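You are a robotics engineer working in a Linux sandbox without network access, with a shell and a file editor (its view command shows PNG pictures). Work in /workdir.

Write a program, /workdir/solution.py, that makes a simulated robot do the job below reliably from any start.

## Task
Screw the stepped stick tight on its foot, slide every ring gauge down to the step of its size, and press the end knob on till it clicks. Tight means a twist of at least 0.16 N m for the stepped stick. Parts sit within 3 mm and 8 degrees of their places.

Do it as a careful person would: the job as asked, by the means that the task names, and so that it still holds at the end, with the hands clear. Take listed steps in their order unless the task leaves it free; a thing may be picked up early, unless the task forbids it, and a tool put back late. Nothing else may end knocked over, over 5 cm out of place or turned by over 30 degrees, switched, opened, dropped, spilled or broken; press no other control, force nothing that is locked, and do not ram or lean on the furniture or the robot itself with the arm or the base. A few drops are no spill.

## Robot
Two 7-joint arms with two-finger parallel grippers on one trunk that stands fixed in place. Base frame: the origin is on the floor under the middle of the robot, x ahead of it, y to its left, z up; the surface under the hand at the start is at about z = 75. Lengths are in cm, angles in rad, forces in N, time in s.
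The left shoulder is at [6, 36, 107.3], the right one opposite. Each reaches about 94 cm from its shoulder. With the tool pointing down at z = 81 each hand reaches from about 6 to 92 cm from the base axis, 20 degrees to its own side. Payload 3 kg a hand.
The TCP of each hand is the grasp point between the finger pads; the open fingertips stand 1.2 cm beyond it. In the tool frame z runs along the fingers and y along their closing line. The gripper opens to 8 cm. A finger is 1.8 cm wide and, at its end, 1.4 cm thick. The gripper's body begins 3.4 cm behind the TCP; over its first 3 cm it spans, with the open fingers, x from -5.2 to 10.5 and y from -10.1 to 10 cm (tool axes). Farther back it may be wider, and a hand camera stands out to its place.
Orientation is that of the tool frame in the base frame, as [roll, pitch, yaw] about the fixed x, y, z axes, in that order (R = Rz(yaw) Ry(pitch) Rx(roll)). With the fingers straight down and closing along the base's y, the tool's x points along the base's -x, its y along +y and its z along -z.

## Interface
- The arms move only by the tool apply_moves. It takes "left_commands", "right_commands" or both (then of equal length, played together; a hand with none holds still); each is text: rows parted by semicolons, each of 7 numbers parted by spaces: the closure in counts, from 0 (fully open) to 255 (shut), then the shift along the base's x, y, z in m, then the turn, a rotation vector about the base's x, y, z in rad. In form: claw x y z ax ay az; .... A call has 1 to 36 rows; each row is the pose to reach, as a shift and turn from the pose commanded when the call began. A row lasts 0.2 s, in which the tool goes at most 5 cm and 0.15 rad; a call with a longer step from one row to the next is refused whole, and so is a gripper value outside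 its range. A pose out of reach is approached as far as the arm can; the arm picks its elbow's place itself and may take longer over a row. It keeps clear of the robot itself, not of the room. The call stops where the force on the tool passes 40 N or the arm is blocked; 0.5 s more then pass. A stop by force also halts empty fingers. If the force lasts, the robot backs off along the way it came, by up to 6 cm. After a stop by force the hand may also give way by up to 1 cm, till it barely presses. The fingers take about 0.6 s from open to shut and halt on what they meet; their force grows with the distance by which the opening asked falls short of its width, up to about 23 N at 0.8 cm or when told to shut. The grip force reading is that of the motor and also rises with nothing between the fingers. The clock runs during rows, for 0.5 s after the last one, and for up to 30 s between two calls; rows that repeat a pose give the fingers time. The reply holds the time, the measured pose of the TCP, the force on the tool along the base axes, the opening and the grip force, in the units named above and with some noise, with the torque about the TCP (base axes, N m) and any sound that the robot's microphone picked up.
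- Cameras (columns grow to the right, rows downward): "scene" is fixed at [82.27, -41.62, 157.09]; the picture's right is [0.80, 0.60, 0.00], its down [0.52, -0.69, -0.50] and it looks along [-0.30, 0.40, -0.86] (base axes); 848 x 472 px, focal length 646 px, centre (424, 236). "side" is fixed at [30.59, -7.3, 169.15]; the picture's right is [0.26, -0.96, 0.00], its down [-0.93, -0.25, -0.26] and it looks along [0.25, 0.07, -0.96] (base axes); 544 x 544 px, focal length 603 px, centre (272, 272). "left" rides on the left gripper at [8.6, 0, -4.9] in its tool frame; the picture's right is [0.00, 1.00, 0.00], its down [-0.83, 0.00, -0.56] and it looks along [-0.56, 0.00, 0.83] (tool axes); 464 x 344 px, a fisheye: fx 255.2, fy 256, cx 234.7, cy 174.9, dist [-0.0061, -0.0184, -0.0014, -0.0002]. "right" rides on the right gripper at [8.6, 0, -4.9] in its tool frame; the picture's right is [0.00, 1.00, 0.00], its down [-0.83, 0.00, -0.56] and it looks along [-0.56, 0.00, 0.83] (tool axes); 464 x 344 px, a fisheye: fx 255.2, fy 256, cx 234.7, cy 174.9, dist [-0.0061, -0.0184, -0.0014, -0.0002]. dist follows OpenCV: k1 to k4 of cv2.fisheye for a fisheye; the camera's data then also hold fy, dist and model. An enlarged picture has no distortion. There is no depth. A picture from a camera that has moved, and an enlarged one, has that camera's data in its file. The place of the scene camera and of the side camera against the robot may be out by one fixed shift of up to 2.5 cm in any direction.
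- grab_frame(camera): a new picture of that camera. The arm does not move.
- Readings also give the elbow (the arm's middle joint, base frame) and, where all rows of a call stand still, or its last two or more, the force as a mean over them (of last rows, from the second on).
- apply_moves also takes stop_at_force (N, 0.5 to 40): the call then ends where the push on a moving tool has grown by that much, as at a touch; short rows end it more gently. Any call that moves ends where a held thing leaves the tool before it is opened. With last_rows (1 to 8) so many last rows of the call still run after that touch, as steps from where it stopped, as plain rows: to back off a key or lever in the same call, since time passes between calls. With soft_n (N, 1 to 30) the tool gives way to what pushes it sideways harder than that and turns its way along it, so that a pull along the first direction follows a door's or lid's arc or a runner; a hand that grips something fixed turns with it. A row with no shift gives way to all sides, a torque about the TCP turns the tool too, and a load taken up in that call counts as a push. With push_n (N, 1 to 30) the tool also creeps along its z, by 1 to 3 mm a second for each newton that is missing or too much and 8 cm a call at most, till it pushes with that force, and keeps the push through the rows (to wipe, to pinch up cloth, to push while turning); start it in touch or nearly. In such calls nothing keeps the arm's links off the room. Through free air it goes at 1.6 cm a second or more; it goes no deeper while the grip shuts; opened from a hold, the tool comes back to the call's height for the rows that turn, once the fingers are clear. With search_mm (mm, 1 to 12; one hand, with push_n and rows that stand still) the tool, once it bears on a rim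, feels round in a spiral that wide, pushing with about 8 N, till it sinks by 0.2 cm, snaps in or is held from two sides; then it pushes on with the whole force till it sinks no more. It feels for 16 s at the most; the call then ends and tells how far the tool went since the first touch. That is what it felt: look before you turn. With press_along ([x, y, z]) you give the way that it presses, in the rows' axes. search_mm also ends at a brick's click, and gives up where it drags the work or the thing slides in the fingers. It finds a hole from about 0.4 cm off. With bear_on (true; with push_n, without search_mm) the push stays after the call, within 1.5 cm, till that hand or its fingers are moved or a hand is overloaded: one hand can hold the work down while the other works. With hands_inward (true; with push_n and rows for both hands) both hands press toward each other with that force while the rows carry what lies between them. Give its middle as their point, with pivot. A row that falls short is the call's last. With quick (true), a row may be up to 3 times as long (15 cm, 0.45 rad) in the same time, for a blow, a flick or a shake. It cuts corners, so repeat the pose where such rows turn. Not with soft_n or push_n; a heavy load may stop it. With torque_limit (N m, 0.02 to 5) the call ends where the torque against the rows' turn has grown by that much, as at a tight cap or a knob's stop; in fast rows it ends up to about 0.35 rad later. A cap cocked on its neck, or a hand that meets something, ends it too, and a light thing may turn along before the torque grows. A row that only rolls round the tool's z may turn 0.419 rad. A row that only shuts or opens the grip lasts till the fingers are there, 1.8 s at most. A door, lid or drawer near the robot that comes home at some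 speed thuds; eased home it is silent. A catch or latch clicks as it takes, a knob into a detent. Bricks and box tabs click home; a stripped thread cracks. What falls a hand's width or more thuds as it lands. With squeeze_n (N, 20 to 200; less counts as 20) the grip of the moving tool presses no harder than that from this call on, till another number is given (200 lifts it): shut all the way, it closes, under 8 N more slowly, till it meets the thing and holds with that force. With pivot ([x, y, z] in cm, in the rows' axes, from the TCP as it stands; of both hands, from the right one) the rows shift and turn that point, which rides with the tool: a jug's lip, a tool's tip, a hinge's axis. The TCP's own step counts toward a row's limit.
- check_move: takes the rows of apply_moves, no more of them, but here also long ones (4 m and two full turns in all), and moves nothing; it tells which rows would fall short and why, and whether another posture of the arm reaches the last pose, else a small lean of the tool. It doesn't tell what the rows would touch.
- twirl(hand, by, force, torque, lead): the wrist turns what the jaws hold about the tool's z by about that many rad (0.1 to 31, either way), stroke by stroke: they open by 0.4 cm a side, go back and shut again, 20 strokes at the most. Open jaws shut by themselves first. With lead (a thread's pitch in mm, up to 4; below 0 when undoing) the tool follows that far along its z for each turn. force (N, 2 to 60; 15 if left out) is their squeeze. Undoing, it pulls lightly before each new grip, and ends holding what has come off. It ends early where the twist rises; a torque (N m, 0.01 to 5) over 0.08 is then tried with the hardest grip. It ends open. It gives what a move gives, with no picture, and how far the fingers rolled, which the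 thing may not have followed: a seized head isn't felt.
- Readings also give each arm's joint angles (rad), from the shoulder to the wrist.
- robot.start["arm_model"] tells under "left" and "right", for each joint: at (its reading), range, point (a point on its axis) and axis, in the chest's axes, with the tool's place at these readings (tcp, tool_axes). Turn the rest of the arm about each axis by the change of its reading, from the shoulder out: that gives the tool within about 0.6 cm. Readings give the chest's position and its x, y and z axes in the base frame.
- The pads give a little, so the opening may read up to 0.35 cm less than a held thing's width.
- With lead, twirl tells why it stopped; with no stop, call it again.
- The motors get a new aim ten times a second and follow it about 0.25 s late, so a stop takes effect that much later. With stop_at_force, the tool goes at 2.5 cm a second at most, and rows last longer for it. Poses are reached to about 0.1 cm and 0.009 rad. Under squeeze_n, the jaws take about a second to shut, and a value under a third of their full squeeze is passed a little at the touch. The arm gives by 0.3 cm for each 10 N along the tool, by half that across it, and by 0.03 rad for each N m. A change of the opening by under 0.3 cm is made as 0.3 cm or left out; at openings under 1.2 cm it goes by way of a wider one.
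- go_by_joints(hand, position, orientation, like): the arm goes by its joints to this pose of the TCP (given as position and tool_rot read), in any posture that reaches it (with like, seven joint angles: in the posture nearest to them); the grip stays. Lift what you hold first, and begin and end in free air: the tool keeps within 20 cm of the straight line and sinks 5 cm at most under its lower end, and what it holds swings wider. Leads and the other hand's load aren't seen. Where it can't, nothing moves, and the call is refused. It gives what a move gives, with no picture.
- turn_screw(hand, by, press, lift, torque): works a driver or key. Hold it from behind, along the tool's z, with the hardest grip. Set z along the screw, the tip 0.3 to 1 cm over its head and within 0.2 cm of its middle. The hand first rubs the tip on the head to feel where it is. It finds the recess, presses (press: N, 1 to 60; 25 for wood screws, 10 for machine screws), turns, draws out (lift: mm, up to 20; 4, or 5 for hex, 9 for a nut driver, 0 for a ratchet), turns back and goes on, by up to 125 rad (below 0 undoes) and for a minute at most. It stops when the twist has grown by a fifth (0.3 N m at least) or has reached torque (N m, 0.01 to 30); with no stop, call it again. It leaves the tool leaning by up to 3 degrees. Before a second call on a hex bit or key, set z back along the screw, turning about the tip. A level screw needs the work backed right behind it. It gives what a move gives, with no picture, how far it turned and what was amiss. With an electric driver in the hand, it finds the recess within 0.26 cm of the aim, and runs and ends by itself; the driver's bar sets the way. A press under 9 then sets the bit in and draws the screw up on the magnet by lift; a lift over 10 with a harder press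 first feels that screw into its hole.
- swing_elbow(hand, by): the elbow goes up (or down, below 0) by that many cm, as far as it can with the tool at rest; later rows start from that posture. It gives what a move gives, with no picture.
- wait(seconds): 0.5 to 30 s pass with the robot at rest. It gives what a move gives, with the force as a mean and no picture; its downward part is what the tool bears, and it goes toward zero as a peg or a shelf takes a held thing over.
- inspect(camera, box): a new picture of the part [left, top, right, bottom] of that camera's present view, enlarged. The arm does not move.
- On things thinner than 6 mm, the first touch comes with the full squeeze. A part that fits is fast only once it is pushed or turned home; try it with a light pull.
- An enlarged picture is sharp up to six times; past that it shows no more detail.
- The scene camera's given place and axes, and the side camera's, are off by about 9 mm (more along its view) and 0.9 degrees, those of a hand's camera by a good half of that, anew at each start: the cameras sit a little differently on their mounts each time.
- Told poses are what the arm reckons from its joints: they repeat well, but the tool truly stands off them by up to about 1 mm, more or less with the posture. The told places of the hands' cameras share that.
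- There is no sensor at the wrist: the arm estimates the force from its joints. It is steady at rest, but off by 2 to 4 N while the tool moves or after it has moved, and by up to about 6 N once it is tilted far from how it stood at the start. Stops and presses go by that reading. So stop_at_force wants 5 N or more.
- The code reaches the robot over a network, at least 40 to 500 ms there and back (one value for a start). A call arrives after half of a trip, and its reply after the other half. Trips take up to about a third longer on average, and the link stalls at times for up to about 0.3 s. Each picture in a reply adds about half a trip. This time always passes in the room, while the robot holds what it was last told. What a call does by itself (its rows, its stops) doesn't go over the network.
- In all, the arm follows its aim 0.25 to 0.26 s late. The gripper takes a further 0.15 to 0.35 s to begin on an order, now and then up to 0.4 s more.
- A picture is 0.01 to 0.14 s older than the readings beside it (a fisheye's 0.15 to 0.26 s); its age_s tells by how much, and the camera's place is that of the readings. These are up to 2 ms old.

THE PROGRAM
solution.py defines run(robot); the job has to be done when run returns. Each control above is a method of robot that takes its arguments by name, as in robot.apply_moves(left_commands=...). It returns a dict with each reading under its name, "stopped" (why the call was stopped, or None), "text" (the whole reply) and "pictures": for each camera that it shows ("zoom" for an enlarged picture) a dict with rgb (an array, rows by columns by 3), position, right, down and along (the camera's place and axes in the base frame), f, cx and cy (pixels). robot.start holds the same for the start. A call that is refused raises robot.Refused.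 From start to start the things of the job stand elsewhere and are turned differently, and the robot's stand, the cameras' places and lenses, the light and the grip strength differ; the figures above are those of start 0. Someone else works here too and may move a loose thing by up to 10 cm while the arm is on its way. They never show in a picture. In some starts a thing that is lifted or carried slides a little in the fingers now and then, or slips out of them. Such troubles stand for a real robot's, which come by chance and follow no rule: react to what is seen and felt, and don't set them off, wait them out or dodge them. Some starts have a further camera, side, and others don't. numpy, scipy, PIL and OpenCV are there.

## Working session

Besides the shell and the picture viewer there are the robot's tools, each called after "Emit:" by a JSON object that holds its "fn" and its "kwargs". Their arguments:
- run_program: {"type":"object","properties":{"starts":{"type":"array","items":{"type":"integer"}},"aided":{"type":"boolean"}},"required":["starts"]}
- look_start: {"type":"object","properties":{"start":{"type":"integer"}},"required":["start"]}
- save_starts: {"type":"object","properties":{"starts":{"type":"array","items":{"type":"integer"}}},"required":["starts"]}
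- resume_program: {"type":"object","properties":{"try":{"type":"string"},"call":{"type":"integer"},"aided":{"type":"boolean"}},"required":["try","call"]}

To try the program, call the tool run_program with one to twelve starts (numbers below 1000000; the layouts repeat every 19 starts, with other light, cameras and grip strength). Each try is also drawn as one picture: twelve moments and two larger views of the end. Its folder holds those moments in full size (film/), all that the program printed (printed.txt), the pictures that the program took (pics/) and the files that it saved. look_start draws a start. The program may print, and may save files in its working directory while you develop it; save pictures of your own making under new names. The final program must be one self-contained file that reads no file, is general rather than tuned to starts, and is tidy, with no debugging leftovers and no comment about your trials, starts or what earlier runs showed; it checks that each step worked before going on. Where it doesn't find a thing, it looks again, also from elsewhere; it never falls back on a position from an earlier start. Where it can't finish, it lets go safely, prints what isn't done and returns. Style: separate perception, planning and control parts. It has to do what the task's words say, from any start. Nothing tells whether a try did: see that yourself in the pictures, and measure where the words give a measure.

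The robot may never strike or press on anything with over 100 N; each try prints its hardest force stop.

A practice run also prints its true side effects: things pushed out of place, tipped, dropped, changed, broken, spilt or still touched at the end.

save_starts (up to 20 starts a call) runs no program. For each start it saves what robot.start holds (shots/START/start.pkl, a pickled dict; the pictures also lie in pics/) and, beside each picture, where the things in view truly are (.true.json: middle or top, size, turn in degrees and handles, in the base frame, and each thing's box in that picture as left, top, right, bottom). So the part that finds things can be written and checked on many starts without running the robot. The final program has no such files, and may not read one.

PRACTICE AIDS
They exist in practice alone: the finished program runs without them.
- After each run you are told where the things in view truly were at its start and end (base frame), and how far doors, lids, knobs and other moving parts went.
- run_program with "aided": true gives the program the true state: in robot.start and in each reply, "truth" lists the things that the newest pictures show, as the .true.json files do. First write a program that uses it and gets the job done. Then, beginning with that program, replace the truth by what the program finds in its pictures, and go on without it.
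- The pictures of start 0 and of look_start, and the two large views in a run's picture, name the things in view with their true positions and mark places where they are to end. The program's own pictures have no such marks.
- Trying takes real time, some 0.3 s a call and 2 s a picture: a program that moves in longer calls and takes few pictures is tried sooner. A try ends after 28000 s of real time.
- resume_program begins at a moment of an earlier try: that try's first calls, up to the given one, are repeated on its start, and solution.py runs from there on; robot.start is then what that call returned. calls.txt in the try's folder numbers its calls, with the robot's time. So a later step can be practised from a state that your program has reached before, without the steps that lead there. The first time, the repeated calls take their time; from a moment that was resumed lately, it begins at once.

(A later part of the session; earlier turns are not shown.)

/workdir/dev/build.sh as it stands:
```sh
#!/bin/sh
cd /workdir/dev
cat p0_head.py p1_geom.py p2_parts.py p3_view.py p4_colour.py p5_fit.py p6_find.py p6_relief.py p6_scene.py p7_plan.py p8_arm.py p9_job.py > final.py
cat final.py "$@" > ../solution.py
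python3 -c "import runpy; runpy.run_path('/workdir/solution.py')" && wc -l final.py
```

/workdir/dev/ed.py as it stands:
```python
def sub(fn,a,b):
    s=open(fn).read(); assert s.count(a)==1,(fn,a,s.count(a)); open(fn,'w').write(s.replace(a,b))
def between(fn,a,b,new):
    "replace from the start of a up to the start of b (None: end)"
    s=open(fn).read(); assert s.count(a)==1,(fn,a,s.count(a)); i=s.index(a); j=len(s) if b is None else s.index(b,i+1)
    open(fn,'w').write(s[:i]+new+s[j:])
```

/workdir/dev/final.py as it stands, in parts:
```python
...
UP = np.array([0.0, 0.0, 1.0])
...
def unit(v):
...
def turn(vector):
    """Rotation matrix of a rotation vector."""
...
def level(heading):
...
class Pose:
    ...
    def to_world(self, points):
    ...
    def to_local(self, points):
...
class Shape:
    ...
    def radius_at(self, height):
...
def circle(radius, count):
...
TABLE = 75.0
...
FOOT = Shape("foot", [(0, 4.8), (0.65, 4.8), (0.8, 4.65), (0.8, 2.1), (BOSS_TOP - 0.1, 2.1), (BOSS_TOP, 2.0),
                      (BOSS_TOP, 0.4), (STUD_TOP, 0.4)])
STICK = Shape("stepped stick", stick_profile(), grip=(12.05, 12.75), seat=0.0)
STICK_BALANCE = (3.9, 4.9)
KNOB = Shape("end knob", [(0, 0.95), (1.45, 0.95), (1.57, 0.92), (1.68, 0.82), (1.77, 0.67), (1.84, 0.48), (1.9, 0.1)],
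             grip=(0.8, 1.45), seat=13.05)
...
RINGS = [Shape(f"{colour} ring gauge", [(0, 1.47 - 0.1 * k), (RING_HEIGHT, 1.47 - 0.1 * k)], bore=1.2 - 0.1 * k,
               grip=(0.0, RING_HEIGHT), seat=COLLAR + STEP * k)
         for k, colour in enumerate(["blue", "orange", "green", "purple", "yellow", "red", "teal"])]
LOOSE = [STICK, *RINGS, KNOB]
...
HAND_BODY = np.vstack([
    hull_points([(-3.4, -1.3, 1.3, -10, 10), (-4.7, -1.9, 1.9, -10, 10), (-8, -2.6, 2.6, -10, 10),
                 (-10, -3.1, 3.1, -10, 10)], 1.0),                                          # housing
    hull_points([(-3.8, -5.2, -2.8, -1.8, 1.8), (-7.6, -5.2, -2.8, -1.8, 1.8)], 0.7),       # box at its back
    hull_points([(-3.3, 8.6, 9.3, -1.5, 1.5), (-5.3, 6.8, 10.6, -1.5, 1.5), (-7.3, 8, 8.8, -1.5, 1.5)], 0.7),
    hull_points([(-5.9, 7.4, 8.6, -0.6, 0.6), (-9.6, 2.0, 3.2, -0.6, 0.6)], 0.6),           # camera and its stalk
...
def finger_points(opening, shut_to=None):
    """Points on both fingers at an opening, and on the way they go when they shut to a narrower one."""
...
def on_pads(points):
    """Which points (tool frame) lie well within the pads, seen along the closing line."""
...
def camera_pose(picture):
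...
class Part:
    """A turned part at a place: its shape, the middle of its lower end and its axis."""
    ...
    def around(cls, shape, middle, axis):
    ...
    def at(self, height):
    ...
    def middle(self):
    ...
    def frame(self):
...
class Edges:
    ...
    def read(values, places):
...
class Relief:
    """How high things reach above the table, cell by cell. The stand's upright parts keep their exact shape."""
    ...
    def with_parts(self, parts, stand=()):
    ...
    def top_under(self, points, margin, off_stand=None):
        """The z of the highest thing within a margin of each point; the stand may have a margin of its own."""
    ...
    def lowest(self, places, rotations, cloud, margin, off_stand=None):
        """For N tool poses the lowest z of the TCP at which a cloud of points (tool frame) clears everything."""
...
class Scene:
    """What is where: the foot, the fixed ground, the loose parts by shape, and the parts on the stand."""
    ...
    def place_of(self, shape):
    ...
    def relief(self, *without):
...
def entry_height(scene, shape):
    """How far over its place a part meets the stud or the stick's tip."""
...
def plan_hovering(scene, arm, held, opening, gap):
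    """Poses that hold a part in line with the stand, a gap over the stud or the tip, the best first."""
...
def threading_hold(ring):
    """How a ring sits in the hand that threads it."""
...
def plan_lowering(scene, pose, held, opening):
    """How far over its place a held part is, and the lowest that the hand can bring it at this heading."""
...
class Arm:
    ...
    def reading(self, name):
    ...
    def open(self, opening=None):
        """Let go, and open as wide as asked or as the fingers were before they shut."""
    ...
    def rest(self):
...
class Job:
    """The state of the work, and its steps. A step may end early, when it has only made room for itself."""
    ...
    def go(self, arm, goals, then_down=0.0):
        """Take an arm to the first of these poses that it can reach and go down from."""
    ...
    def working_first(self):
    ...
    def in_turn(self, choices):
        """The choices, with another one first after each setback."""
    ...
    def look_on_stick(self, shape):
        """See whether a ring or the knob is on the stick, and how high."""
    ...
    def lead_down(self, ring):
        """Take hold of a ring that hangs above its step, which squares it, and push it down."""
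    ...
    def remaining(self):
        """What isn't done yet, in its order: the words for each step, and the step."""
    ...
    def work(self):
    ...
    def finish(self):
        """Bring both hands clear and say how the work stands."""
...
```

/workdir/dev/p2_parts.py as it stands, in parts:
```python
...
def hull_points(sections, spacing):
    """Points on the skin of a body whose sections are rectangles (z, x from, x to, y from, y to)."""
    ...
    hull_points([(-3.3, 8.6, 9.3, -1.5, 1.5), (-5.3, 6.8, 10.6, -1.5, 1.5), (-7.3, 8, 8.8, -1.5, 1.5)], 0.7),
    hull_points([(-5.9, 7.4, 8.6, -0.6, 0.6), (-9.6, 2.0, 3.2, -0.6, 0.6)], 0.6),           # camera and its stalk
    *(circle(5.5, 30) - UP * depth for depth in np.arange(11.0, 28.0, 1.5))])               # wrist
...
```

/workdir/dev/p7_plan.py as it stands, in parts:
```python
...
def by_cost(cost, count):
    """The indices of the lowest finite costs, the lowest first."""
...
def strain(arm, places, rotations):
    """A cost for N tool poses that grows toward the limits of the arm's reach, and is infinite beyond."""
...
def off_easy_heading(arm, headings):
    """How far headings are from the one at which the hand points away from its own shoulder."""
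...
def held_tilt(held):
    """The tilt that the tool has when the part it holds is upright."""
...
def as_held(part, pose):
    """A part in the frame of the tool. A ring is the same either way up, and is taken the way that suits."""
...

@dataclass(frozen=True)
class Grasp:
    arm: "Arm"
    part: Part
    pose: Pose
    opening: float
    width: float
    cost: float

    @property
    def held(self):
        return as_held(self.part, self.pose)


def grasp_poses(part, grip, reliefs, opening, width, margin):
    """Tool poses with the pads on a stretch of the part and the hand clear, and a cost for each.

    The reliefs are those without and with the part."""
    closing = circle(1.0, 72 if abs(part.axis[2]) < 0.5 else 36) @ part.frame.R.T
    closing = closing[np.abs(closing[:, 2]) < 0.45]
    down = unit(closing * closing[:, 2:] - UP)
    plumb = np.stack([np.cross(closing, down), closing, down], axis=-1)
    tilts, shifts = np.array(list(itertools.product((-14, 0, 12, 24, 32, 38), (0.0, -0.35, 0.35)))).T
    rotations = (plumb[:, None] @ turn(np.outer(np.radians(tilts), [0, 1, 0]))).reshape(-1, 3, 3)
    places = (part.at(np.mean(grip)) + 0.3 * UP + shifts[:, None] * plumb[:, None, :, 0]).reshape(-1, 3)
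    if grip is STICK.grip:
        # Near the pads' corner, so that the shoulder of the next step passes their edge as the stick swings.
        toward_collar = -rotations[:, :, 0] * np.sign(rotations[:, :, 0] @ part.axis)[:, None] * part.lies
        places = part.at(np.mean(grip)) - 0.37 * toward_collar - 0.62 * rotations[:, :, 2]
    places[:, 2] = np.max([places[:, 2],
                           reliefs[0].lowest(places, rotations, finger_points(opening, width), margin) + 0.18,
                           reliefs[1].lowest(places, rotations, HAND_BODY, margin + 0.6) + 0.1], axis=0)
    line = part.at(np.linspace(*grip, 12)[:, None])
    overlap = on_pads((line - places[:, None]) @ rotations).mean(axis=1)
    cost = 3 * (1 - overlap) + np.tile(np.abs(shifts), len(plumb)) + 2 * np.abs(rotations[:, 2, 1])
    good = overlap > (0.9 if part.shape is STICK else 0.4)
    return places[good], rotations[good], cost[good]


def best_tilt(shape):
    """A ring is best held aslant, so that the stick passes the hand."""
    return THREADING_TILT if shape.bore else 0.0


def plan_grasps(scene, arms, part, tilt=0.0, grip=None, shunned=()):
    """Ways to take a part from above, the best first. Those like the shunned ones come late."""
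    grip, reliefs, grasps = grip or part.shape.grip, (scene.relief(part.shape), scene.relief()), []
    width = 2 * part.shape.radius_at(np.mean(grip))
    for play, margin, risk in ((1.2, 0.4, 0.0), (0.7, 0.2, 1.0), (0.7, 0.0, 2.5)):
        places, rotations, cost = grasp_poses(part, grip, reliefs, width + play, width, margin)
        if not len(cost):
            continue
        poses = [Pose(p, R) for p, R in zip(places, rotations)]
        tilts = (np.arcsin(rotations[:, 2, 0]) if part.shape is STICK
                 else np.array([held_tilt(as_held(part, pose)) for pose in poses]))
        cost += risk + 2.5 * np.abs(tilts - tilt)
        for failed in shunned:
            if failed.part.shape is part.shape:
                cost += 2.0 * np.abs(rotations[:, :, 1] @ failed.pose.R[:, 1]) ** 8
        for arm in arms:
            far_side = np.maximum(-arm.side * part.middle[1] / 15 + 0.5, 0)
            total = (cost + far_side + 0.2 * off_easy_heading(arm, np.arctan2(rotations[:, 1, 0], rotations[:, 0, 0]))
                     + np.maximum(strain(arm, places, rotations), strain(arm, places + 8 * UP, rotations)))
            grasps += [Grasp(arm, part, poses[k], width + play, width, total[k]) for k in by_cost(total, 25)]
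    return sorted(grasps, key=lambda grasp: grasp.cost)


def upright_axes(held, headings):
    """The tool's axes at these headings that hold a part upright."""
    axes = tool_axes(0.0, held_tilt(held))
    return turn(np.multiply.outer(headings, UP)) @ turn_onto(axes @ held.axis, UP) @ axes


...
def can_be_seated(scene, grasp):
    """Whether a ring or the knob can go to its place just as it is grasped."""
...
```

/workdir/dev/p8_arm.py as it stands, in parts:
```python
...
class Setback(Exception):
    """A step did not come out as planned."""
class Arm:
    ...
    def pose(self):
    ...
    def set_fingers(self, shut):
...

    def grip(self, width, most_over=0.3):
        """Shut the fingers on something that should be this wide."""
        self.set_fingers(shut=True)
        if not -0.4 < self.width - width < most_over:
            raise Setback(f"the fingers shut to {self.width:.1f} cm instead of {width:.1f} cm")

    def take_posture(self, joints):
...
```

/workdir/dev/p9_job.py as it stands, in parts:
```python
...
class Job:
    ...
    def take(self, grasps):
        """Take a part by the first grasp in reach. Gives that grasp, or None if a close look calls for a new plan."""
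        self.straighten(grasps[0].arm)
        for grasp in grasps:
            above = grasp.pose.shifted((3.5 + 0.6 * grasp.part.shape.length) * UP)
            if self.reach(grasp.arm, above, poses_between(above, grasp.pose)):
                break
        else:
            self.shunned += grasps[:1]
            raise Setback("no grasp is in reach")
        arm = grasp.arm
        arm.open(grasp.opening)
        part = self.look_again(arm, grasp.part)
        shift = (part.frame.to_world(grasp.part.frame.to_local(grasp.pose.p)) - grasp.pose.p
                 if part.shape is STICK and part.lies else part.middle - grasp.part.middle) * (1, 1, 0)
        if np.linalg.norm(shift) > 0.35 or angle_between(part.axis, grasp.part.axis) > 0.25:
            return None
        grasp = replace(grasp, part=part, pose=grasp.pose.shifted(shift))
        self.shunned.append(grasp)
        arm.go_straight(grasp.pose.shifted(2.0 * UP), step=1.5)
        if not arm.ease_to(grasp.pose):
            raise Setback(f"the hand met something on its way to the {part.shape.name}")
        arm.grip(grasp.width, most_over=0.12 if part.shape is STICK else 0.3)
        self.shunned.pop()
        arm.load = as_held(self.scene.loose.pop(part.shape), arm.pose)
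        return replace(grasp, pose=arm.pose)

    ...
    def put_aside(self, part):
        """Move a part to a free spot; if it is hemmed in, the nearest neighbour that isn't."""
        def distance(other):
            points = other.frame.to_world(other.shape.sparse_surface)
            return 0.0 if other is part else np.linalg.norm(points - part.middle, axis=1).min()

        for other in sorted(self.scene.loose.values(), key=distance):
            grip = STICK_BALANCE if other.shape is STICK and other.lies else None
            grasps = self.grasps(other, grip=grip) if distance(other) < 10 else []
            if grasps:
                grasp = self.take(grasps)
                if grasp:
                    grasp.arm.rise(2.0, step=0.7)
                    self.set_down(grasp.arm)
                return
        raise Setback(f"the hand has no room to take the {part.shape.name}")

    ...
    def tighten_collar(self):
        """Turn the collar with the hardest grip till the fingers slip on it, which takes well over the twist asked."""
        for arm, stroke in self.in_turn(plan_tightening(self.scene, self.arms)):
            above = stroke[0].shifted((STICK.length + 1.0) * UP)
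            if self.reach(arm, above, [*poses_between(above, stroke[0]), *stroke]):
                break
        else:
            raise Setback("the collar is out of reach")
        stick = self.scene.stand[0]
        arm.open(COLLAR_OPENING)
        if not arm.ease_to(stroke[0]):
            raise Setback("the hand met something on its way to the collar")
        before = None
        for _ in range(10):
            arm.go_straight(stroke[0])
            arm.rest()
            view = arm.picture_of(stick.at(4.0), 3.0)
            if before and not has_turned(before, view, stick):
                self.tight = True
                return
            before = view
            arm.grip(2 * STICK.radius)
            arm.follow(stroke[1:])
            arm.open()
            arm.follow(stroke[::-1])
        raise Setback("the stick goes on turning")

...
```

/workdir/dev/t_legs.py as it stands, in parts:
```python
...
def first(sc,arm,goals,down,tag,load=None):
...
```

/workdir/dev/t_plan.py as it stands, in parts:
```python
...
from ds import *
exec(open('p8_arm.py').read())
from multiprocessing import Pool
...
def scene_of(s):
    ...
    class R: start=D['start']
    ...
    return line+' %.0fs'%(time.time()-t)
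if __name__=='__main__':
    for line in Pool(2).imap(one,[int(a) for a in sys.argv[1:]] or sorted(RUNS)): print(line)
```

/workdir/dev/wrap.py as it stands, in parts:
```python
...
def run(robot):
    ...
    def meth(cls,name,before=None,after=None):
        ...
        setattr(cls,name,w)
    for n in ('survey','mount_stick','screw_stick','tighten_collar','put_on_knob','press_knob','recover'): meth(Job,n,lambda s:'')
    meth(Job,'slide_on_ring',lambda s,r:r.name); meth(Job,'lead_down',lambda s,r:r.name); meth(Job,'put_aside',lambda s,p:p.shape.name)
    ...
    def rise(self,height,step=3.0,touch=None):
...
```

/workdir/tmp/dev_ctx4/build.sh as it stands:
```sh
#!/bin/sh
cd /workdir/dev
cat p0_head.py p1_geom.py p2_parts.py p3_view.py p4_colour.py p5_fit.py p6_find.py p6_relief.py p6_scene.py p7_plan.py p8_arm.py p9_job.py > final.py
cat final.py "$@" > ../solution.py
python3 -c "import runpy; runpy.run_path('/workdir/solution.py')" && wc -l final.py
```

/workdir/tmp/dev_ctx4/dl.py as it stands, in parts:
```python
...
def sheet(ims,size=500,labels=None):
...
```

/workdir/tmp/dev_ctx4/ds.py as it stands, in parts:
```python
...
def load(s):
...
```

```bash
cd /workdir/dev; python3 - <<'E'
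from ed import *
between('p7_plan.py','@dataclass(frozen=True)\nclass Grasp:','def best_tilt(shape):','''@dataclass(frozen=True)
class Grasp:
    """A way to take a part: the tool's pose, the fingers' opening, and the least and most width that they shut to."""
    arm: "Arm"
    part: Part
    pose: Pose
    opening: float
    widths: tuple
    cost: float

    @property
    def held(self):
        return as_held(self.part, self.pose)


def grasp_poses(part, grip, closing, fingers, reliefs, margin):
    """Tool poses with the pads on a stretch of the part and the hand clear, and a cost for each.

    closing holds the lines that the fingers may close along; the reliefs are those without and with the part."""
    down = unit(closing * closing[:, 2:] - UP)
    plumb = np.stack([np.cross(closing, down), closing, down], axis=-1)
    tilts, shifts = np.array(list(itertools.product((-14, 0, 12, 24, 32, 38), (0.0, -0.35, 0.35)))).T
    rotations = (plumb[:, None] @ turn(np.outer(np.radians(tilts), [0, 1, 0]))).reshape(-1, 3, 3)
    places = (part.at(np.mean(grip)) + 0.3 * UP + shifts[:, None] * plumb[:, None, :, 0]).reshape(-1, 3)
    if grip is STICK.grip:
        # Near the pads' corner, so that the shoulder of the next step passes their edge as the stick swings.
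        toward_collar = -rotations[:, :, 0] * np.sign(rotations[:, :, 0] @ part.axis)[:, None] * part.lies
        places = part.at(np.mean(grip)) - 0.37 * toward_collar - 0.62 * rotations[:, :, 2]
    places[:, 2] = np.max([places[:, 2], reliefs[0].lowest(places, rotations, fingers, margin) + 0.18,
                           reliefs[1].lowest(places, rotations, HAND_BODY, margin + 0.6) + 0.1], axis=0)
    line = part.at(np.linspace(*grip, 12)[:, None])
    overlap = on_pads((line - places[:, None]) @ rotations).mean(axis=1)
    cost = 3 * (1 - overlap) + np.tile(np.abs(shifts), len(plumb)) + 2 * np.abs(rotations[:, 2, 1])
    good = overlap > (0.9 if part.shape is STICK else 0.4)
    return places[good], rotations[good], cost[good]


''')
between('p7_plan.py','def plan_grasps(','def upright_axes(','''def plan_grasps(scene, arms, part, tilt=0.0, grip=None, shunned=(), askew=False):
    """Ways to take a part from above, the best first. Those like the shunned ones come late.

    The fingers close square to the part's axis, or askew along any level line, which will do for moving it."""
    shape, grip, grasps = part.shape, grip or part.shape.grip, []
    reliefs, width = (scene.relief(shape), scene.relief()), 2 * shape.radius_at(np.mean(grip))
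    closing, narrowest = circle(1.0, 72 if abs(part.axis[2]) < 0.5 else 36) @ part.frame.R.T, width
    if askew:
        closing, narrowest, width = circle(1.0, 36), min(width, shape.length), np.hypot(width, shape.length)
    closing, widths = closing[np.abs(closing[:, 2]) < 0.45], (narrowest - 0.4, width + (0.12 if shape is STICK else 0.3))
    for play, margin, risk in ((1.2, 0.4, 0.0), (0.7, 0.2, 1.0), (0.7, 0.0, 2.5)):
        fingers = finger_points(width + play, narrowest)
        places, rotations, cost = grasp_poses(part, grip, closing, fingers, reliefs, margin)
        if not len(cost):
            continue
        poses = [Pose(p, R) for p, R in zip(places, rotations)]
        tilts = (np.arcsin(rotations[:, 2, 0]) if shape is STICK or askew
                 else np.array([held_tilt(as_held(part, pose)) for pose in poses]))
        cost += risk + 2.5 * np.abs(tilts - tilt)
        for failed in shunned:
            if failed.part.shape is shape:
                cost += 2.0 * np.abs(rotations[:, :, 1] @ failed.pose.R[:, 1]) ** 8
        for arm in arms:
            far_side = np.maximum(-arm.side * part.middle[1] / 15 + 0.5, 0)
            total = (cost + far_side + 0.2 * off_easy_heading(arm, np.arctan2(rotations[:, 1, 0], rotations[:, 0, 0]))
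                     + np.maximum(strain(arm, places, rotations), strain(arm, places + 8 * UP, rotations)))
            grasps += [Grasp(arm, part, poses[k], width + play, widths, total[k]) for k in by_cost(total, 25)]
    return sorted(grasps, key=lambda grasp: grasp.cost)


''')
sub('p8_arm.py','''    def grip(self, width, most_over=0.3):
        """Shut the fingers on something that should be this wide."""
        self.set_fingers(shut=True)
        if not -0.4 < self.width - width < most_over:
            raise Setback(f"the fingers shut to {self.width:.1f} cm instead of {width:.1f} cm")
''','''    def grip(self, least, most):
        """Shut the fingers on something whose width should lie between two bounds."""
        self.set_fingers(shut=True)
        if not least < self.width < most:
            raise Setback(f"the fingers shut to {self.width:.1f} cm instead of {least:.1f} to {most:.1f} cm")
''')
sub('p9_job.py','arm.grip(grasp.width, most_over=0.12 if part.shape is STICK else 0.3)','arm.grip(*grasp.widths)')
sub('p9_job.py','arm.grip(2 * STICK.radius)','arm.grip(2 * STICK.radius - 0.4, 2 * STICK.radius + 0.3)')
E
cat > t_cover.py <<'E'
from t_plan import *
def case(a):
    s,kind,r,ang,seed=a; rng=np.random.default_rng(seed)
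    sc,arms=scene_of(s); sc.loose={}
    sh=KNOB if kind[0]=='k' else RINGS[rng.integers(7)]
    sc.stand=[sc.place_of(x) for x in LOOSE[:LOOSE.index(sh)]]
    c=sc.foot.origin+r*level(np.radians(ang)); h=rng.uniform(0,6.3)
    p=Part(sh,c,UP) if kind[1]=='u' else Part.around(sh,c,turn(np.radians(98 if sh is KNOB else 90)*level(h))@UP)
    pts=p.frame.to_world(sh.surface); lift=(sc.ground.top_under(pts,0.0)-pts[:,2]).max(); p=replace(p,origin=p.origin+lift*UP)
    if lift-(TABLE-pts[:,2].min())>1.2: return '.'
    sc.loose={sh:p}
    if [g for g in plan_grasps(sc,arms,p,best_tilt(sh))[:16] if can_be_seated(sc,g)]: return 'S'
    if plan_grasps(sc,arms,p): return 'r'
    if p.lies and plan_grasps(sc,arms,p,askew=True): return 'a'
    return 'X'
if __name__=='__main__':
  with Pool(2) as P:
    for kind in sys.argv[1:]:
        print(kind)
        for r in (3.4,4.0,6.0,7.0,8.0,10.0,12.0):
            print('%4.1f'%r,''.join(P.map(case,[(7,kind,r,ang,int(r*1000+ang)) for ang in range(0,360,15)])),flush=True)
E
time python3 t_cover.py kl ku ru rl
```

```text
kl
 3.4 XXrrXXXrXXXXrrrXSXXrX.XX
 4.0 araararraraaaaSrSarrarra
 6.0 rrSrSaSrrrSrSSSSSSrSSarr
 7.0 arraSrrrSSSrSrSrrSSrSrSr
 8.0 aarSSSSrSrSrSrSSSSarrSSr
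10.0 aSrrSSSrSSrSrrrrSSrrrSrr
12.0 SrrSSSSSSSSSSSSS.S.SSSrr
ku
 3.4 XXXXXXXXXXXXXXXXXXXXXXXX
 4.0 SSSSSSSSSSSSSSSSSSSSSSSS
 6.0 SSSSSSSSSSSSSSSSSSSSSSSS
 7.0 SSSSSSSSSSSSSSSSSSSSSSSS
 8.0 SSSSSSSSSSSSSSSSSSSSSSSS
10.0 SSSSSSSSSSSSSSSSSSSSSSSS
12.0 SSSSSSSSSSSSSSSS.S.SSSSS
ru
 3.4 X.....XXX.X..X.X..XX.XX.
 4.0 XXrXrXXXSXXXrXrXXXXXrXrX
 6.0 XSSSSSSSSSSSSSSSSSSSSSSS
 7.0 SSSSSSSSSSSSSSSSSSSSSSrS
 8.0 rrSSSSSSSSSSSSSSSSSSSSrS
10.0 rSrSSSSSSSSSSSSSSSSSSSSS
12.0 rrSSSSSSSSSSSSSS.S..SSSS
rl
 3.4 SXrXXXSSXXSXrSrSrXSXXSXS
 4.0 aSSraSSaSaaSrSrSaSaXrrSr
 6.0 XSrarSrSSSSaSrSSSSSSSSaS
 7.0 SSaSSrSaSSSarSarSSaaSSaS
 8.0 SSSSSSSSSSSSSSSSSrSSSSSS
10.0 SSSSSSSSSSSSSSSSSSSSSSSS
12.0 SSSSSSSaSSSSSSSS.S.SSSSS
real	3m10.015s
user	5m51.872s
sys	0m9.834s
```

```bash
cd /workdir/dev; python3 - <<'E'
from ed import *
sub('p9_job.py','''            grip = STICK_BALANCE if other.shape is STICK and other.lies else None
            grasps = self.grasps(other, grip=grip) if distance(other) < 10 else []
            if grasps:
''','''            if distance(other) > 10:
                break
            grasps = self.grasps(other, grip=STICK_BALANCE if other.shape is STICK and other.lies else None)
            if not grasps and other.lies and other.shape is not STICK:
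                grasps = self.grasps(other, askew=True)
            if grasps:
''')
E
grep -c lead_down ../runs/0{27,29,30,31,32}*/printed.txt | grep -v ':0'; grep -h -E 'find_on_stick.*(blue|orange|green)' ../runs/0{29,30,31,32}*/printed.txt | awk '{print $5,$(NF>9?9:8),$0}' | cut -c1-130 | awk '$0 !~ /over -?0\.[01]/' ; cat t_sv.py
```

```text
../runs/029_start29/printed.txt:2
../runs/029_start34/printed.txt:1
../runs/030_start49/printed.txt:1
../runs/032_start45/printed.txt:2
blue 0.91   605 #291    find_on_stick p104 blue r 0.92 over 0.91 err[0.   0.03 0.05] tilt 7/8
blue 0.80   636 #302    find_on_stick p105 blue r 0.94 over 0.80 err[ 0.01  0.03 -0.05] tilt 7/8
blue 0.86   645 #309    find_on_stick p106 blue r 0.80 over 0.86 err[-0.01  0.02  0.  ] tilt 6/8
orange err[22.37   556 #285    find_on_stick p102 orange 0.00 over -0.50 err[22.37  9.54  4.55] tilt 0/0
orange err[   654 #292    find_on_stick p102 orange 0.00 over -0.50 err[ 6.51 27.14  4.55] tilt 0/0
green err[   829 #378    find_on_stick p137 green  0.79 over 0.83 err[ 0.03 -0.06  0.07] tilt 6/6
blue -0.50   855 #362    find_on_stick p146 blue r 0.00 over -0.50 err[14.83 11.23  2.95] tilt 0/0
blue -0.50   456 #194    find_on_stick p63 blue r 0.00 over -0.50 err[15.04 10.32  2.95] tilt 0/0
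green err[0.01  1189 #670    find_on_stick p289 green  0.81 over 1.15 err[0.01 0.04 0.19] tilt 6/10
blue 1.07   495 #204    find_on_stick p62 blue r 0.70 over 1.07 err[ 0.01 -0.03  0.12] tilt 5/9
blue 1.00   520 #215    find_on_stick p63 blue r 0.80 over 1.00 err[ 0.01 -0.03  0.05] tilt 7/9
blue 1.17   529 #222    find_on_stick p64 blue r 0.80 over 1.17 err[ 0.01 -0.01  0.22] tilt 7/9
orange err[   555 #208    find_on_stick p62 orange 0.00 over -0.50 err[ -8.37 -17.81   4.55] tilt 0/0
# re-run all surveys of logged runs
exec(open('dl.py').read())
from multiprocessing import Pool
import resource
def surveys(run):
    D=load(run); last=0
    for ev in D['ev']:
        if ev[0]!='read_scene': continue
        M=mounts(ev); V={}; T={}
        for i in range(last,ev[1]):
            if D['log'][i]['tag']=='photograph': V.setdefault(D['log'][i]['cam'],[]).append(view(D,i,M)); T.update(truth(D,i))
        last=ev[1]
        yield ev[1],[(vs[:5],vs[5:]) for vs in V.values()],T,D
def foot_of(run):
    import re
    m=re.search(r'foot \[(.*?)\]',open(f'/workdir/runs/{run}/printed.txt').read()); return Part(FOOT,np.array(m.group(1).split(),float),UP)
def one(run):
    out=[]; foot=foot_of(run); g=globals(); loc=g['locate']; S={}
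    def spy(roughs,*a):
        r=loc(roughs,*a)
        if r[0]: S[r[0].shape]=r[1]
        return r
    g['locate']=spy
    for k,(i,st,T,D) in enumerate(surveys(run)):
        if k>=MAX: break
        t=time.time(); on=[]
        for s in LOOSE:
            if s.name in T and np.linalg.norm(np.array(T[s.name]['centre'][:2])-foot.origin[:2])<0.5: on.append(Part(s,foot.at(BOSS_TOP+s.seat),UP))
        sc=read_scene(st,foot,on); line=f'{run} p{i} '
        for s in LOOSE[len(on):]:
            if s not in sc.loose: line+=f'|{s.name[:4]} MISSING {S.get(s,0):.2f}'; continue
            p=sc.loose[s]; tr=T.get(s.name)
            if not tr: continue
            d=p.middle-tr['centre']; tl=np.degrees(p.tilt); tt=tr['tilt']
            if s.bore: tl=min(tl,180-tl); tt=min(tt,180-tt)
            bad=np.abs(d).max()>0.25 or abs(tl-tt)>(5 if s.bore else 3)
            if bad or s is STICK or S[s]<0.5: line+=f'|{s.name[:4]} {S[s]:.2f} {np.linalg.norm(d[:2]):.2f} {d[2]:+.2f} {tl:.0f}/{tt}'+'!!'*int(bad)
        out.append(line+' %.0fs %dMB'%(time.time()-t,resource.getrusage(0).ru_maxrss/1024))
    g['locate']=loc
    return '\n'.join(out)
if __name__=='__main__':
    MAX=int(sys.argv[1])
    for o in Pool(2,maxtasksperchild=1).imap(one,sys.argv[2:]): print(o,flush=True)
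```

```bash
cd /workdir/dev; cat x30.py; sed -n 1,12p ../runs/032_start45/calls.txt | cut -c1-150; sed -n 196,210p ../runs/032_start45/calls.txt | cut -c1-120
```

```text
exec(open('dl.py').read())
D=load('027_start30')
class R: start=D['start']
arm=Arm(R,'right'); arm.readings=D['calls'][537][2]
for w in (53.5,56,60):
    rel=unseen_relief(w); rel.heights[rel.heights<100]=3
    cloud=hand_cloud(4.0)
    for path in routes(arm.pose,arm.parking,rel,cloud):
        legs=plan_legs(arm,rel,cloud,path,())
        print(w,legs and [(p,len(l)) for p,l in legs]); 
        if legs:
            j=arm.joints
            for p,l in legs:
                j=j if p is None else p
                if l: j=arm.kinematics.along(j,l)[-1]
            print(j,next(swivels(arm.kinematics,rel,cloud,j),None)); break
1 0.2 s check_move
2 3.9 s apply_moves
3 5.1 s go_by_joints
4 5.3 s check_move
5 12.2 s apply_moves
6 14.3 s apply_moves
7 16.4 s apply_moves
8 16.6 s inspect
9 16.9 s inspect
10 17.2 s inspect
11 17.5 s inspect
12 17.8 s inspect
196 476.5 s wait
197 476.7 s inspect
198 478.2 s apply_moves
199 485.1 s apply_moves
200 486.8 s apply_moves
201 487.1 s check_move
202 493.4 s apply_moves
203 494.7 s apply_moves
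204 494.9 s inspect
205 495.3 s check_move
206 501.0 s apply_moves
207 502.3 s apply_moves
208 507.8 s apply_moves
209 509.5 s apply_moves
210 510.6 s apply_moves
```

```bash
cd /workdir/dev; cat > res.py <<'E'

# ---- resume harness: set RUN, CALL, STAND (number of parts on the stand), optional EXP(job)
_run0=_run
def _resumed(robot):
    D=_pk.load(open(f'/workdir/runs/{RUN}/log.pkl','rb')); new=robot.start; type(robot).start=D['start']
    job=Job(robot); t=[r['t'] for n,k,r in D['calls'][:CALL] if 't' in r][-1]
    ev=[e for e in D['ev'] if e[2]<=t+0.1][-1]; rd=robot.wait(seconds=0.5)
    for a in job.arms:
        a.mount.error,a.mount.offset,a.mount.cast=ev[4][a.hand]; a.readings=rd; a.opening=max(a.width,3.0)
        a.parked=np.linalg.norm(a.pose.p-a.parking.p)<1
    import re
    m=re.search(r'foot \[(.*?)\]',open(f'/workdir/runs/{RUN}/printed.txt').read()); foot=Part(FOOT,np.array(m.group(1).split(),float),UP)
    lay=int(RUN.split('start')[1])%19 or 19
    import os
    fn=f'/workdir/tmp/ground{lay}.npy'
    ground=Relief(np.load(fn) if os.path.exists(fn) else np.zeros(Relief.grid.shape,np.float32)).with_parts([foot])
    job.scene=Scene(foot,ground,{},[]); job.scene.stand=[job.scene.place_of(s) for s in LOOSE[:STAND]]
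    job.calibrated=True; job.tight=STAND>1 or globals().get('TIGHT',False); job.remaining()
    job.in_turn([])
    if 'EXP' in globals(): return EXP(job,robot)
    try: job.work()
    finally: job.finish()
_run=_resumed
E
python3 - <<'E'
from ed import *
sub('wrap.py',"    for n in ('survey',","    meth(Job,'in_turn')\n    for n in ('survey',")
E
cat > x_hang.py <<'E'
RUN,CALL,STAND='032_start45',203,2
def EXP(job,robot):
    scene,ring=job.scene,RINGS[0]; arm=job.working_first()[0]
    held,opening=threading_hold(ring),2*ring.radius+1.2
    job.go(arm, plan_hovering(scene, arm, held, opening, 1.8), then_down=entry_height(scene, ring) + 1.8)
    arm.open(opening)
    over, lowest = plan_lowering(scene, arm.pose, held, opening); print('lowest',lowest)
    arm.rise(lowest-over,step=0.5,touch=8)
    for k in range(8):
        arm.rise(-0.1,step=0.1); arm.rest(); print(k,arm.pose.p,arm.reading('force'))
        if abs(arm.reading('force')[2])>6: break
    arm.rise(0.15)
    arm.set_fingers(True); print(arm.width); arm.open()
    job.look_on_stick(ring)
E
./build.sh wrap.py res.py x_hang.py
```

```text
2269 final.py
```

Emit:
{"fn": "resume_program", "kwargs": {"try": "032_start45", "call": 203, "aided": true}}

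```text
start 45: the program ran to its end; ended at 540 s after 28 calls; force stops 0; side effects: none; picture: runs/033_start45/film.png
truly, at the start (base frame, cm): blue ring gauge middle [71.7, 12.6, 75.4], turned 51.0 degrees; orange ring gauge middle [48.4, 0.7, 75.4], turned 58.0 degrees; green ring gauge middle [52.2, 13.1, 75.4], turned 25.0 degrees; purple ring gauge middle [73.2, -6.9, 76.1], turned -59.0 degrees; yellow ring gauge middle [57.4, 14.8, 75.4], turned -48.0 degrees; red ring gauge middle [56.5, 1.6, 75.4], turned 24.0 degrees; teal ring gauge middle [57.1, -16.0, 76.4], turned 95.0 degrees; stepped stick middle [68.2, 28.4, 76.7], turned 151.0 degrees; end knob middle [75.1, 0.1, 75.9], turned 75.0 degrees; stick board middle [64.1, 23.5, 76.0], turned -96.0 degrees; crucible middle [64.6, 43.3, 76.8], turned -80.0 degrees; crucible carriage middle [55.0, 43.0, 75.9], turned -93.0 degrees; plaster flask middle [64.5, 52.0, 78.3], turned -90.0 degrees; gauge board middle [64.4, -10.9, 75.8], turned -92.0 degrees; flask cradle middle [55.0, 51.5, 76.3], turned -86.0 degrees; flask chock middle [64.5, 52.0, 76.2], turned -90.0 degrees
truly, at the end (base frame, cm): blue ring gauge middle [65.5, 6.5, 78.9], turned 144.0 degrees; orange ring gauge middle [48.4, 0.7, 75.4], turned 58.0 degrees; green ring gauge middle [52.2, 13.1, 75.4], turned 25.0 degrees; purple ring gauge middle [73.2, -6.9, 76.1], turned -59.0 degrees; yellow ring gauge middle [57.4, 14.8, 75.4], turned -48.0 degrees; red ring gauge middle [56.5, 1.6, 75.4], turned 24.0 degrees; teal ring gauge middle [57.1, -16.0, 76.4], turned 95.0 degrees; stepped stick middle [65.5, 6.5, 83.6], turned -11.0 degrees; end knob middle [75.1, 0.1, 75.9], turned 75.0 degrees;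 stick board middle [64.1, 23.5, 76.0], turned -96.0 degrees; gauge leaflet middle [89.8, 19.8, 88.3], turned -93.0 degrees; gauge board middle [64.4, -10.9, 75.8], turned -92.0 degrees; crucible middle [64.6, 43.3, 76.8], turned -80.0 degrees; crucible carriage middle [55.0, 43.0, 75.9], turned -93.0 degrees; plaster flask middle [64.5, 52.0, 78.3], turned -90.0 degrees; flask chock middle [64.5, 52.0, 76.2], turned -90.0 degrees
lowest 2.608415222167963
  509 #5      down 11.37 of 11.31  F [ 0.3 -0.7  3.1] 
  510 #6      down 0.10 of 0.10  F [-1.2  0.2  1.7] 
0 [65.49  6.51 81.61] [-1.1  0.2  1.7]
  512 #8      down 0.09 of 0.10  F [ 0.  -0.3  2.9] 
1 [65.51  6.5  81.53] [ 0.  -0.3  2.9]
  514 #10      down 0.16 of 0.10  F [ 0.1 -0.3  2.3] 
2 [65.5   6.51 81.39] [ 0.1 -0.2  2.4]
  517 #12      down 0.10 of 0.10  F [-0.7  1.2  1.6] 
3 [65.49  6.49 81.3 ] [-0.7  1.1  1.5]
  519 #14      down 0.11 of 0.10  F [1.  0.6 1.6] 
4 [65.5   6.52 81.19] [1.  0.6 1.6]
  521 #16      down 0.09 of 0.10  F [-0.2  0.2  2.4] 
5 [65.49  6.51 81.1 ] [-0.1  0.1  2.4]
  524 #18      down 0.09 of 0.10  F [0.  0.3 2.4] 
6 [65.49  6.5  81.01] [0.  0.2 2.5]
  526 #20      down 0.08 of 0.10  F [0.4 0.  2.2] 
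7 [65.51  6.5  80.93] [ 0.5 -0.1  2.2]
2.25
  539 #28    find_on_stick p0 blue r 0.73 over -0.00 err[-0.05 -0.04 -0.05] tilt 1/0
  539 #28 END pics 1 cpu 1 elbow ymax 34 ymin -36 zmin 127
```

```bash
cd /workdir/dev; cat > x_hang.py <<'E'
RUN,CALL,STAND='032_start45',203,2
def EXP(job,robot):
    scene,ring=job.scene,RINGS[0]; arm=job.working_first()[0]
    held,opening=threading_hold(ring),2*ring.radius+1.2
    job.go(arm, plan_hovering(scene, arm, held, opening, 1.8), then_down=entry_height(scene, ring) + 1.8)
    arm.open(5.0)
    over, lowest = plan_lowering(scene, arm.pose, held, opening); print('lowest',lowest,arm.pose.p-scene.foot.origin)
    arm.rise(lowest-over,step=0.5,touch=8)
    robot.grab_frame(camera='scene')
    for k in range(20):
        arm.rise(-0.15,step=0.1); print(k,arm.pose.p,arm.reading('force'))
        if abs(arm.reading('force')[2])>6 or np.linalg.norm(arm.reading('force')[:2])>4: break
    for cam in ('scene','side'):
        try:
            p=robot.grab_frame(camera=cam)['pictures'][cam]; c=camera_pose(p); l=c.to_local(scene.foot.at(13)); u=np.array([p['cx'],p['cy']])+p['f']*l[:2]/l[2]
            robot.inspect(camera=cam,box=[int(u[0]-70),int(u[1]-70),int(u[0]+70),int(u[1]+70)])
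        except Exception as e: print(e)
    arm.rise(1.0)
E
./build.sh wrap.py res.py x_hang.py
```

```text
2269 final.py
```

Emit:
{"fn": "resume_program", "kwargs": {"try": "032_start45", "call": 203}}

```text
start 45: the program ran to its end; ended at 521 s after 18 calls; force stops 0; side effects: none; picture: runs/034_start45/film.png
truly, at the start (base frame, cm): blue ring gauge middle [71.7, 12.6, 75.4], turned 51.0 degrees; orange ring gauge middle [48.4, 0.7, 75.4], turned 58.0 degrees; green ring gauge middle [52.2, 13.1, 75.4], turned 25.0 degrees; purple ring gauge middle [73.2, -6.9, 76.1], turned -59.0 degrees; yellow ring gauge middle [57.4, 14.8, 75.4], turned -48.0 degrees; red ring gauge middle [56.5, 1.6, 75.4], turned 24.0 degrees; teal ring gauge middle [57.1, -16.0, 76.4], turned 95.0 degrees; stepped stick middle [68.2, 28.4, 76.7], turned 151.0 degrees; end knob middle [75.1, 0.1, 75.9], turned 75.0 degrees; stick board middle [64.1, 23.5, 76.0], turned -96.0 degrees; crucible middle [64.6, 43.3, 76.8], turned -80.0 degrees; crucible carriage middle [55.0, 43.0, 75.9], turned -93.0 degrees; plaster flask middle [64.5, 52.0, 78.3], turned -90.0 degrees; gauge board middle [64.4, -10.9, 75.8], turned -92.0 degrees; flask cradle middle [55.0, 51.5, 76.3], turned -86.0 degrees; flask chock middle [64.5, 52.0, 76.2], turned -90.0 degrees
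truly, at the end (base frame, cm): blue ring gauge middle [65.5, 6.5, 78.9], turned 144.0 degrees; orange ring gauge middle [48.4, 0.7, 75.4], turned 58.0 degrees; green ring gauge middle [52.2, 13.1, 75.4], turned 25.0 degrees; purple ring gauge middle [73.2, -6.9, 76.1], turned -59.0 degrees; yellow ring gauge middle [57.4, 14.8, 75.4], turned -48.0 degrees; red ring gauge middle [56.5, 1.6, 75.4], turned 24.0 degrees; teal ring gauge middle [57.1, -16.0, 76.4], turned 95.0 degrees; stepped stick middle [65.5, 6.5, 83.6], turned -11.0 degrees; end knob middle [75.1, 0.1, 75.9], turned 75.0 degrees; stick board middle [64.1, 23.5, 76.0], turned -96.0 degrees; gauge board middle [64.4, -10.9, 75.8], turned -92.0 degrees; gauge leaflet middle [89.8, 19.8, 88.3], turned -93.0 degrees; crucible middle [64.6, 43.3, 76.8], turned -80.0 degrees; crucible carriage middle [55.0, 43.0, 75.9], turned -93.0 degrees
lowest 2.608415222167963 [ 0.04  0.02 18.06]
  509 #5      down 11.31 of 11.30  F [ 0.1 -0.7  3.5] 
  511 #7      down 0.10 of 0.15  F [-0.4  2.6  2.5] 
0 [65.51  6.51 81.65] [-0.4  2.6  2.5]
  512 #8      down 0.25 of 0.15  F [ 0.2 -0.5  3.3] 
1 [65.49  6.53 81.4 ] [ 0.2 -0.5  3.3]
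  513 #9      down 0.08 of 0.15  F [0.1 0.2 3.1] 
2 [65.52  6.54 81.32] [0.1 0.2 3.1]
  515 #10      down 0.12 of 0.15  F [0.4 0.  4. ] 
3 [65.53  6.53 81.2 ] [0.4 0.  4. ]
  516 #11      down 0.23 of 0.15  F [-0.9  0.3  2.8] 
4 [65.52  6.53 80.97] [-0.9  0.3  2.8]
  517 #12      down 0.04 of 0.15  F [-0.8  0.3  4.4] 
5 [65.52  6.54 80.93] [-0.8  0.3  4.4]
  518 #13      down 0.00 of 0.15  F [-0.7  0.5  7. ] 
6 [65.52  6.53 80.93] [-0.7  0.5  7. ]
  521 #18 END pics 5 cpu 1 elbow ymax 34 ymin -36 zmin 127
```

```bash
cd /workdir/dev; python3 - <<'E'
exec(open('dl.py').read())
D=load('034_start45'); ims=[]
for p in D['log']:
    im=cv2.imdecode(p['png'],1); print(p['cam'],im.shape)
    if im.shape[1]==848:
        c=camera_pose(p); l=c.to_local([65.5,6.5,84]); u=(np.array([p['cx'],p['cy']])+p['f']*l[:2]/l[2]).astype(int); im=im[u[1]-70:u[1]+70,u[0]-70:u[0]+70]
    ims.append(im)
sheet([ims[0],ims[2],ims[4]],500)
E
```

```text
scene (472, 848, 3)
scene (472, 848, 3)
scene (472, 848, 3)
side (544, 544, 3)
side (544, 544, 3)
```

View /workdir/tmp/sheet.png

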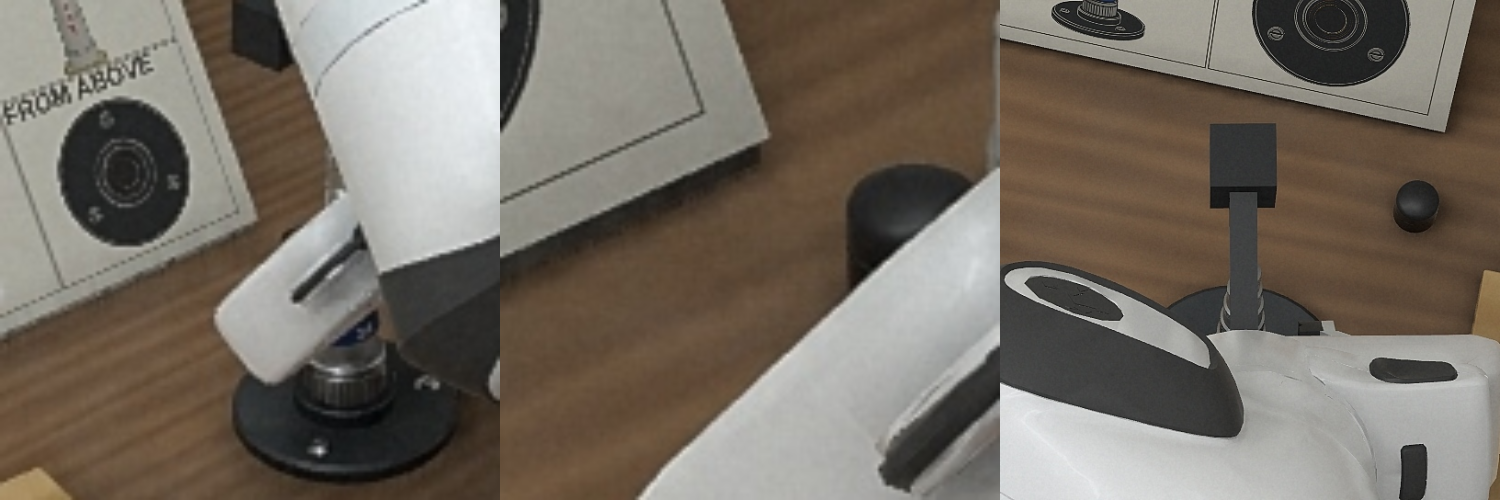

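```bash
cd /workdir/dev; python3 - <<'E'
from ed import *
sub('p2_parts.py','hull_points([(-5.9, 7.4, 8.6, -0.6, 0.6), (-9.6, 2.0, 3.2, -0.6, 0.6)], 0.6),           #','hull_points([(-6.5, 7.4, 8.6, -0.6, 0.6), (-10.2, 2.0, 3.2, -0.6, 0.6)], 0.6),          #')
E
cat > x_hang.py <<'E'
RUN,CALL,STAND='032_start45',203,2
def EXP(job,robot):
    job.look_on_stick(RINGS[0])
    job.lead_down(RINGS[0])
E
./build.sh wrap.py res.py x_hang.py
```

```text
2269 final.py
```

Emit:
{"fn": "resume_program", "kwargs": {"try": "032_start45", "call": 203}}

```text
start 45: the program ran to its end; ended at 525 s after 16 calls; force stops 0; side effects: none; picture: runs/035_start45/film.png
truly, at the start (base frame, cm): blue ring gauge middle [71.7, 12.6, 75.4], turned 51.0 degrees; orange ring gauge middle [48.4, 0.7, 75.4], turned 58.0 degrees; green ring gauge middle [52.2, 13.1, 75.4], turned 25.0 degrees; purple ring gauge middle [73.2, -6.9, 76.1], turned -59.0 degrees; yellow ring gauge middle [57.4, 14.8, 75.4], turned -48.0 degrees; red ring gauge middle [56.5, 1.6, 75.4], turned 24.0 degrees; teal ring gauge middle [57.1, -16.0, 76.4], turned 95.0 degrees; stepped stick middle [68.2, 28.4, 76.7], turned 151.0 degrees; end knob middle [75.1, 0.1, 75.9], turned 75.0 degrees; stick board middle [64.1, 23.5, 76.0], turned -96.0 degrees; crucible middle [64.6, 43.3, 76.8], turned -80.0 degrees; crucible carriage middle [55.0, 43.0, 75.9], turned -93.0 degrees; plaster flask middle [64.5, 52.0, 78.3], turned -90.0 degrees; gauge board middle [64.4, -10.9, 75.8], turned -92.0 degrees; flask cradle middle [55.0, 51.5, 76.3], turned -86.0 degrees; flask chock middle [64.5, 52.0, 76.2], turned -90.0 degrees
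truly, at the end (base frame, cm): blue ring gauge middle [65.5, 6.5, 79.8], turned 144.0 degrees; orange ring gauge middle [48.4, 0.7, 75.4], turned 58.0 degrees; green ring gauge middle [52.2, 13.1, 75.4], turned 25.0 degrees; purple ring gauge middle [73.2, -6.9, 76.1], turned -59.0 degrees; yellow ring gauge middle [57.4, 14.8, 75.4], turned -48.0 degrees; red ring gauge middle [56.5, 1.6, 75.4], turned 24.0 degrees; teal ring gauge middle [57.1, -16.0, 76.4], turned 95.0 degrees; stepped stick middle [65.5, 6.5, 83.6], turned -11.0 degrees; end knob middle [75.1, 0.1, 75.9], turned 75.0 degrees; stick board middle [64.1, 23.5, 76.0], turned -96.0 degrees; gauge leaflet middle [89.8, 19.8, 88.3], turned -93.0 degrees; gauge board middle [64.4, -10.9, 75.8], turned -92.0 degrees; crucible middle [64.6, 43.3, 76.8], turned -80.0 degrees; crucible carriage middle [55.0, 43.0, 75.9], turned -93.0 degrees; plaster flask middle [64.5, 52.0, 78.3], turned -90.0 degrees; flask chock middle [64.5, 52.0, 76.2], turned -90.0 degrees
  499 #5    find_on_stick p0 blue r 0.76 over 1.00
  499 #5 lead_down blue ring gauge
  513 #9      down 11.82 of 11.84  F [-0.4 -0.5  2.4] 
  516 #11      down 0.00 of -0.00  F [-0.1  0.   4.7] 
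  525 #16    find_on_stick p1 blue r 0.69 over 1.05
Traceback (most recent call last):
  File "solution.py", line 2342, in run
    try: _run(R())
         ~~~~^^^^^
  File "solution.py", line 2367, in _resumed
    if 'EXP' in globals(): return EXP(job,robot)
                                  ~~~^^^^^^^^^^^
  File "solution.py", line 2374, in EXP
    job.lead_down(RINGS[0])
    ~~~~~~~~~~~~~^^^^^^^^^^
  File "solution.py", line 2322, in w
    r=f(self,*a,**k)
  File "solution.py", line 2179, in lead_down
    raise Setback(f"the {ring.name} does not go down to its step")
<run_path>.Setback: the blue ring gauge does not go down to its step
  525 #16 END pics 2 cpu 1 elbow ymax 34 ymin -36 zmin 127
```

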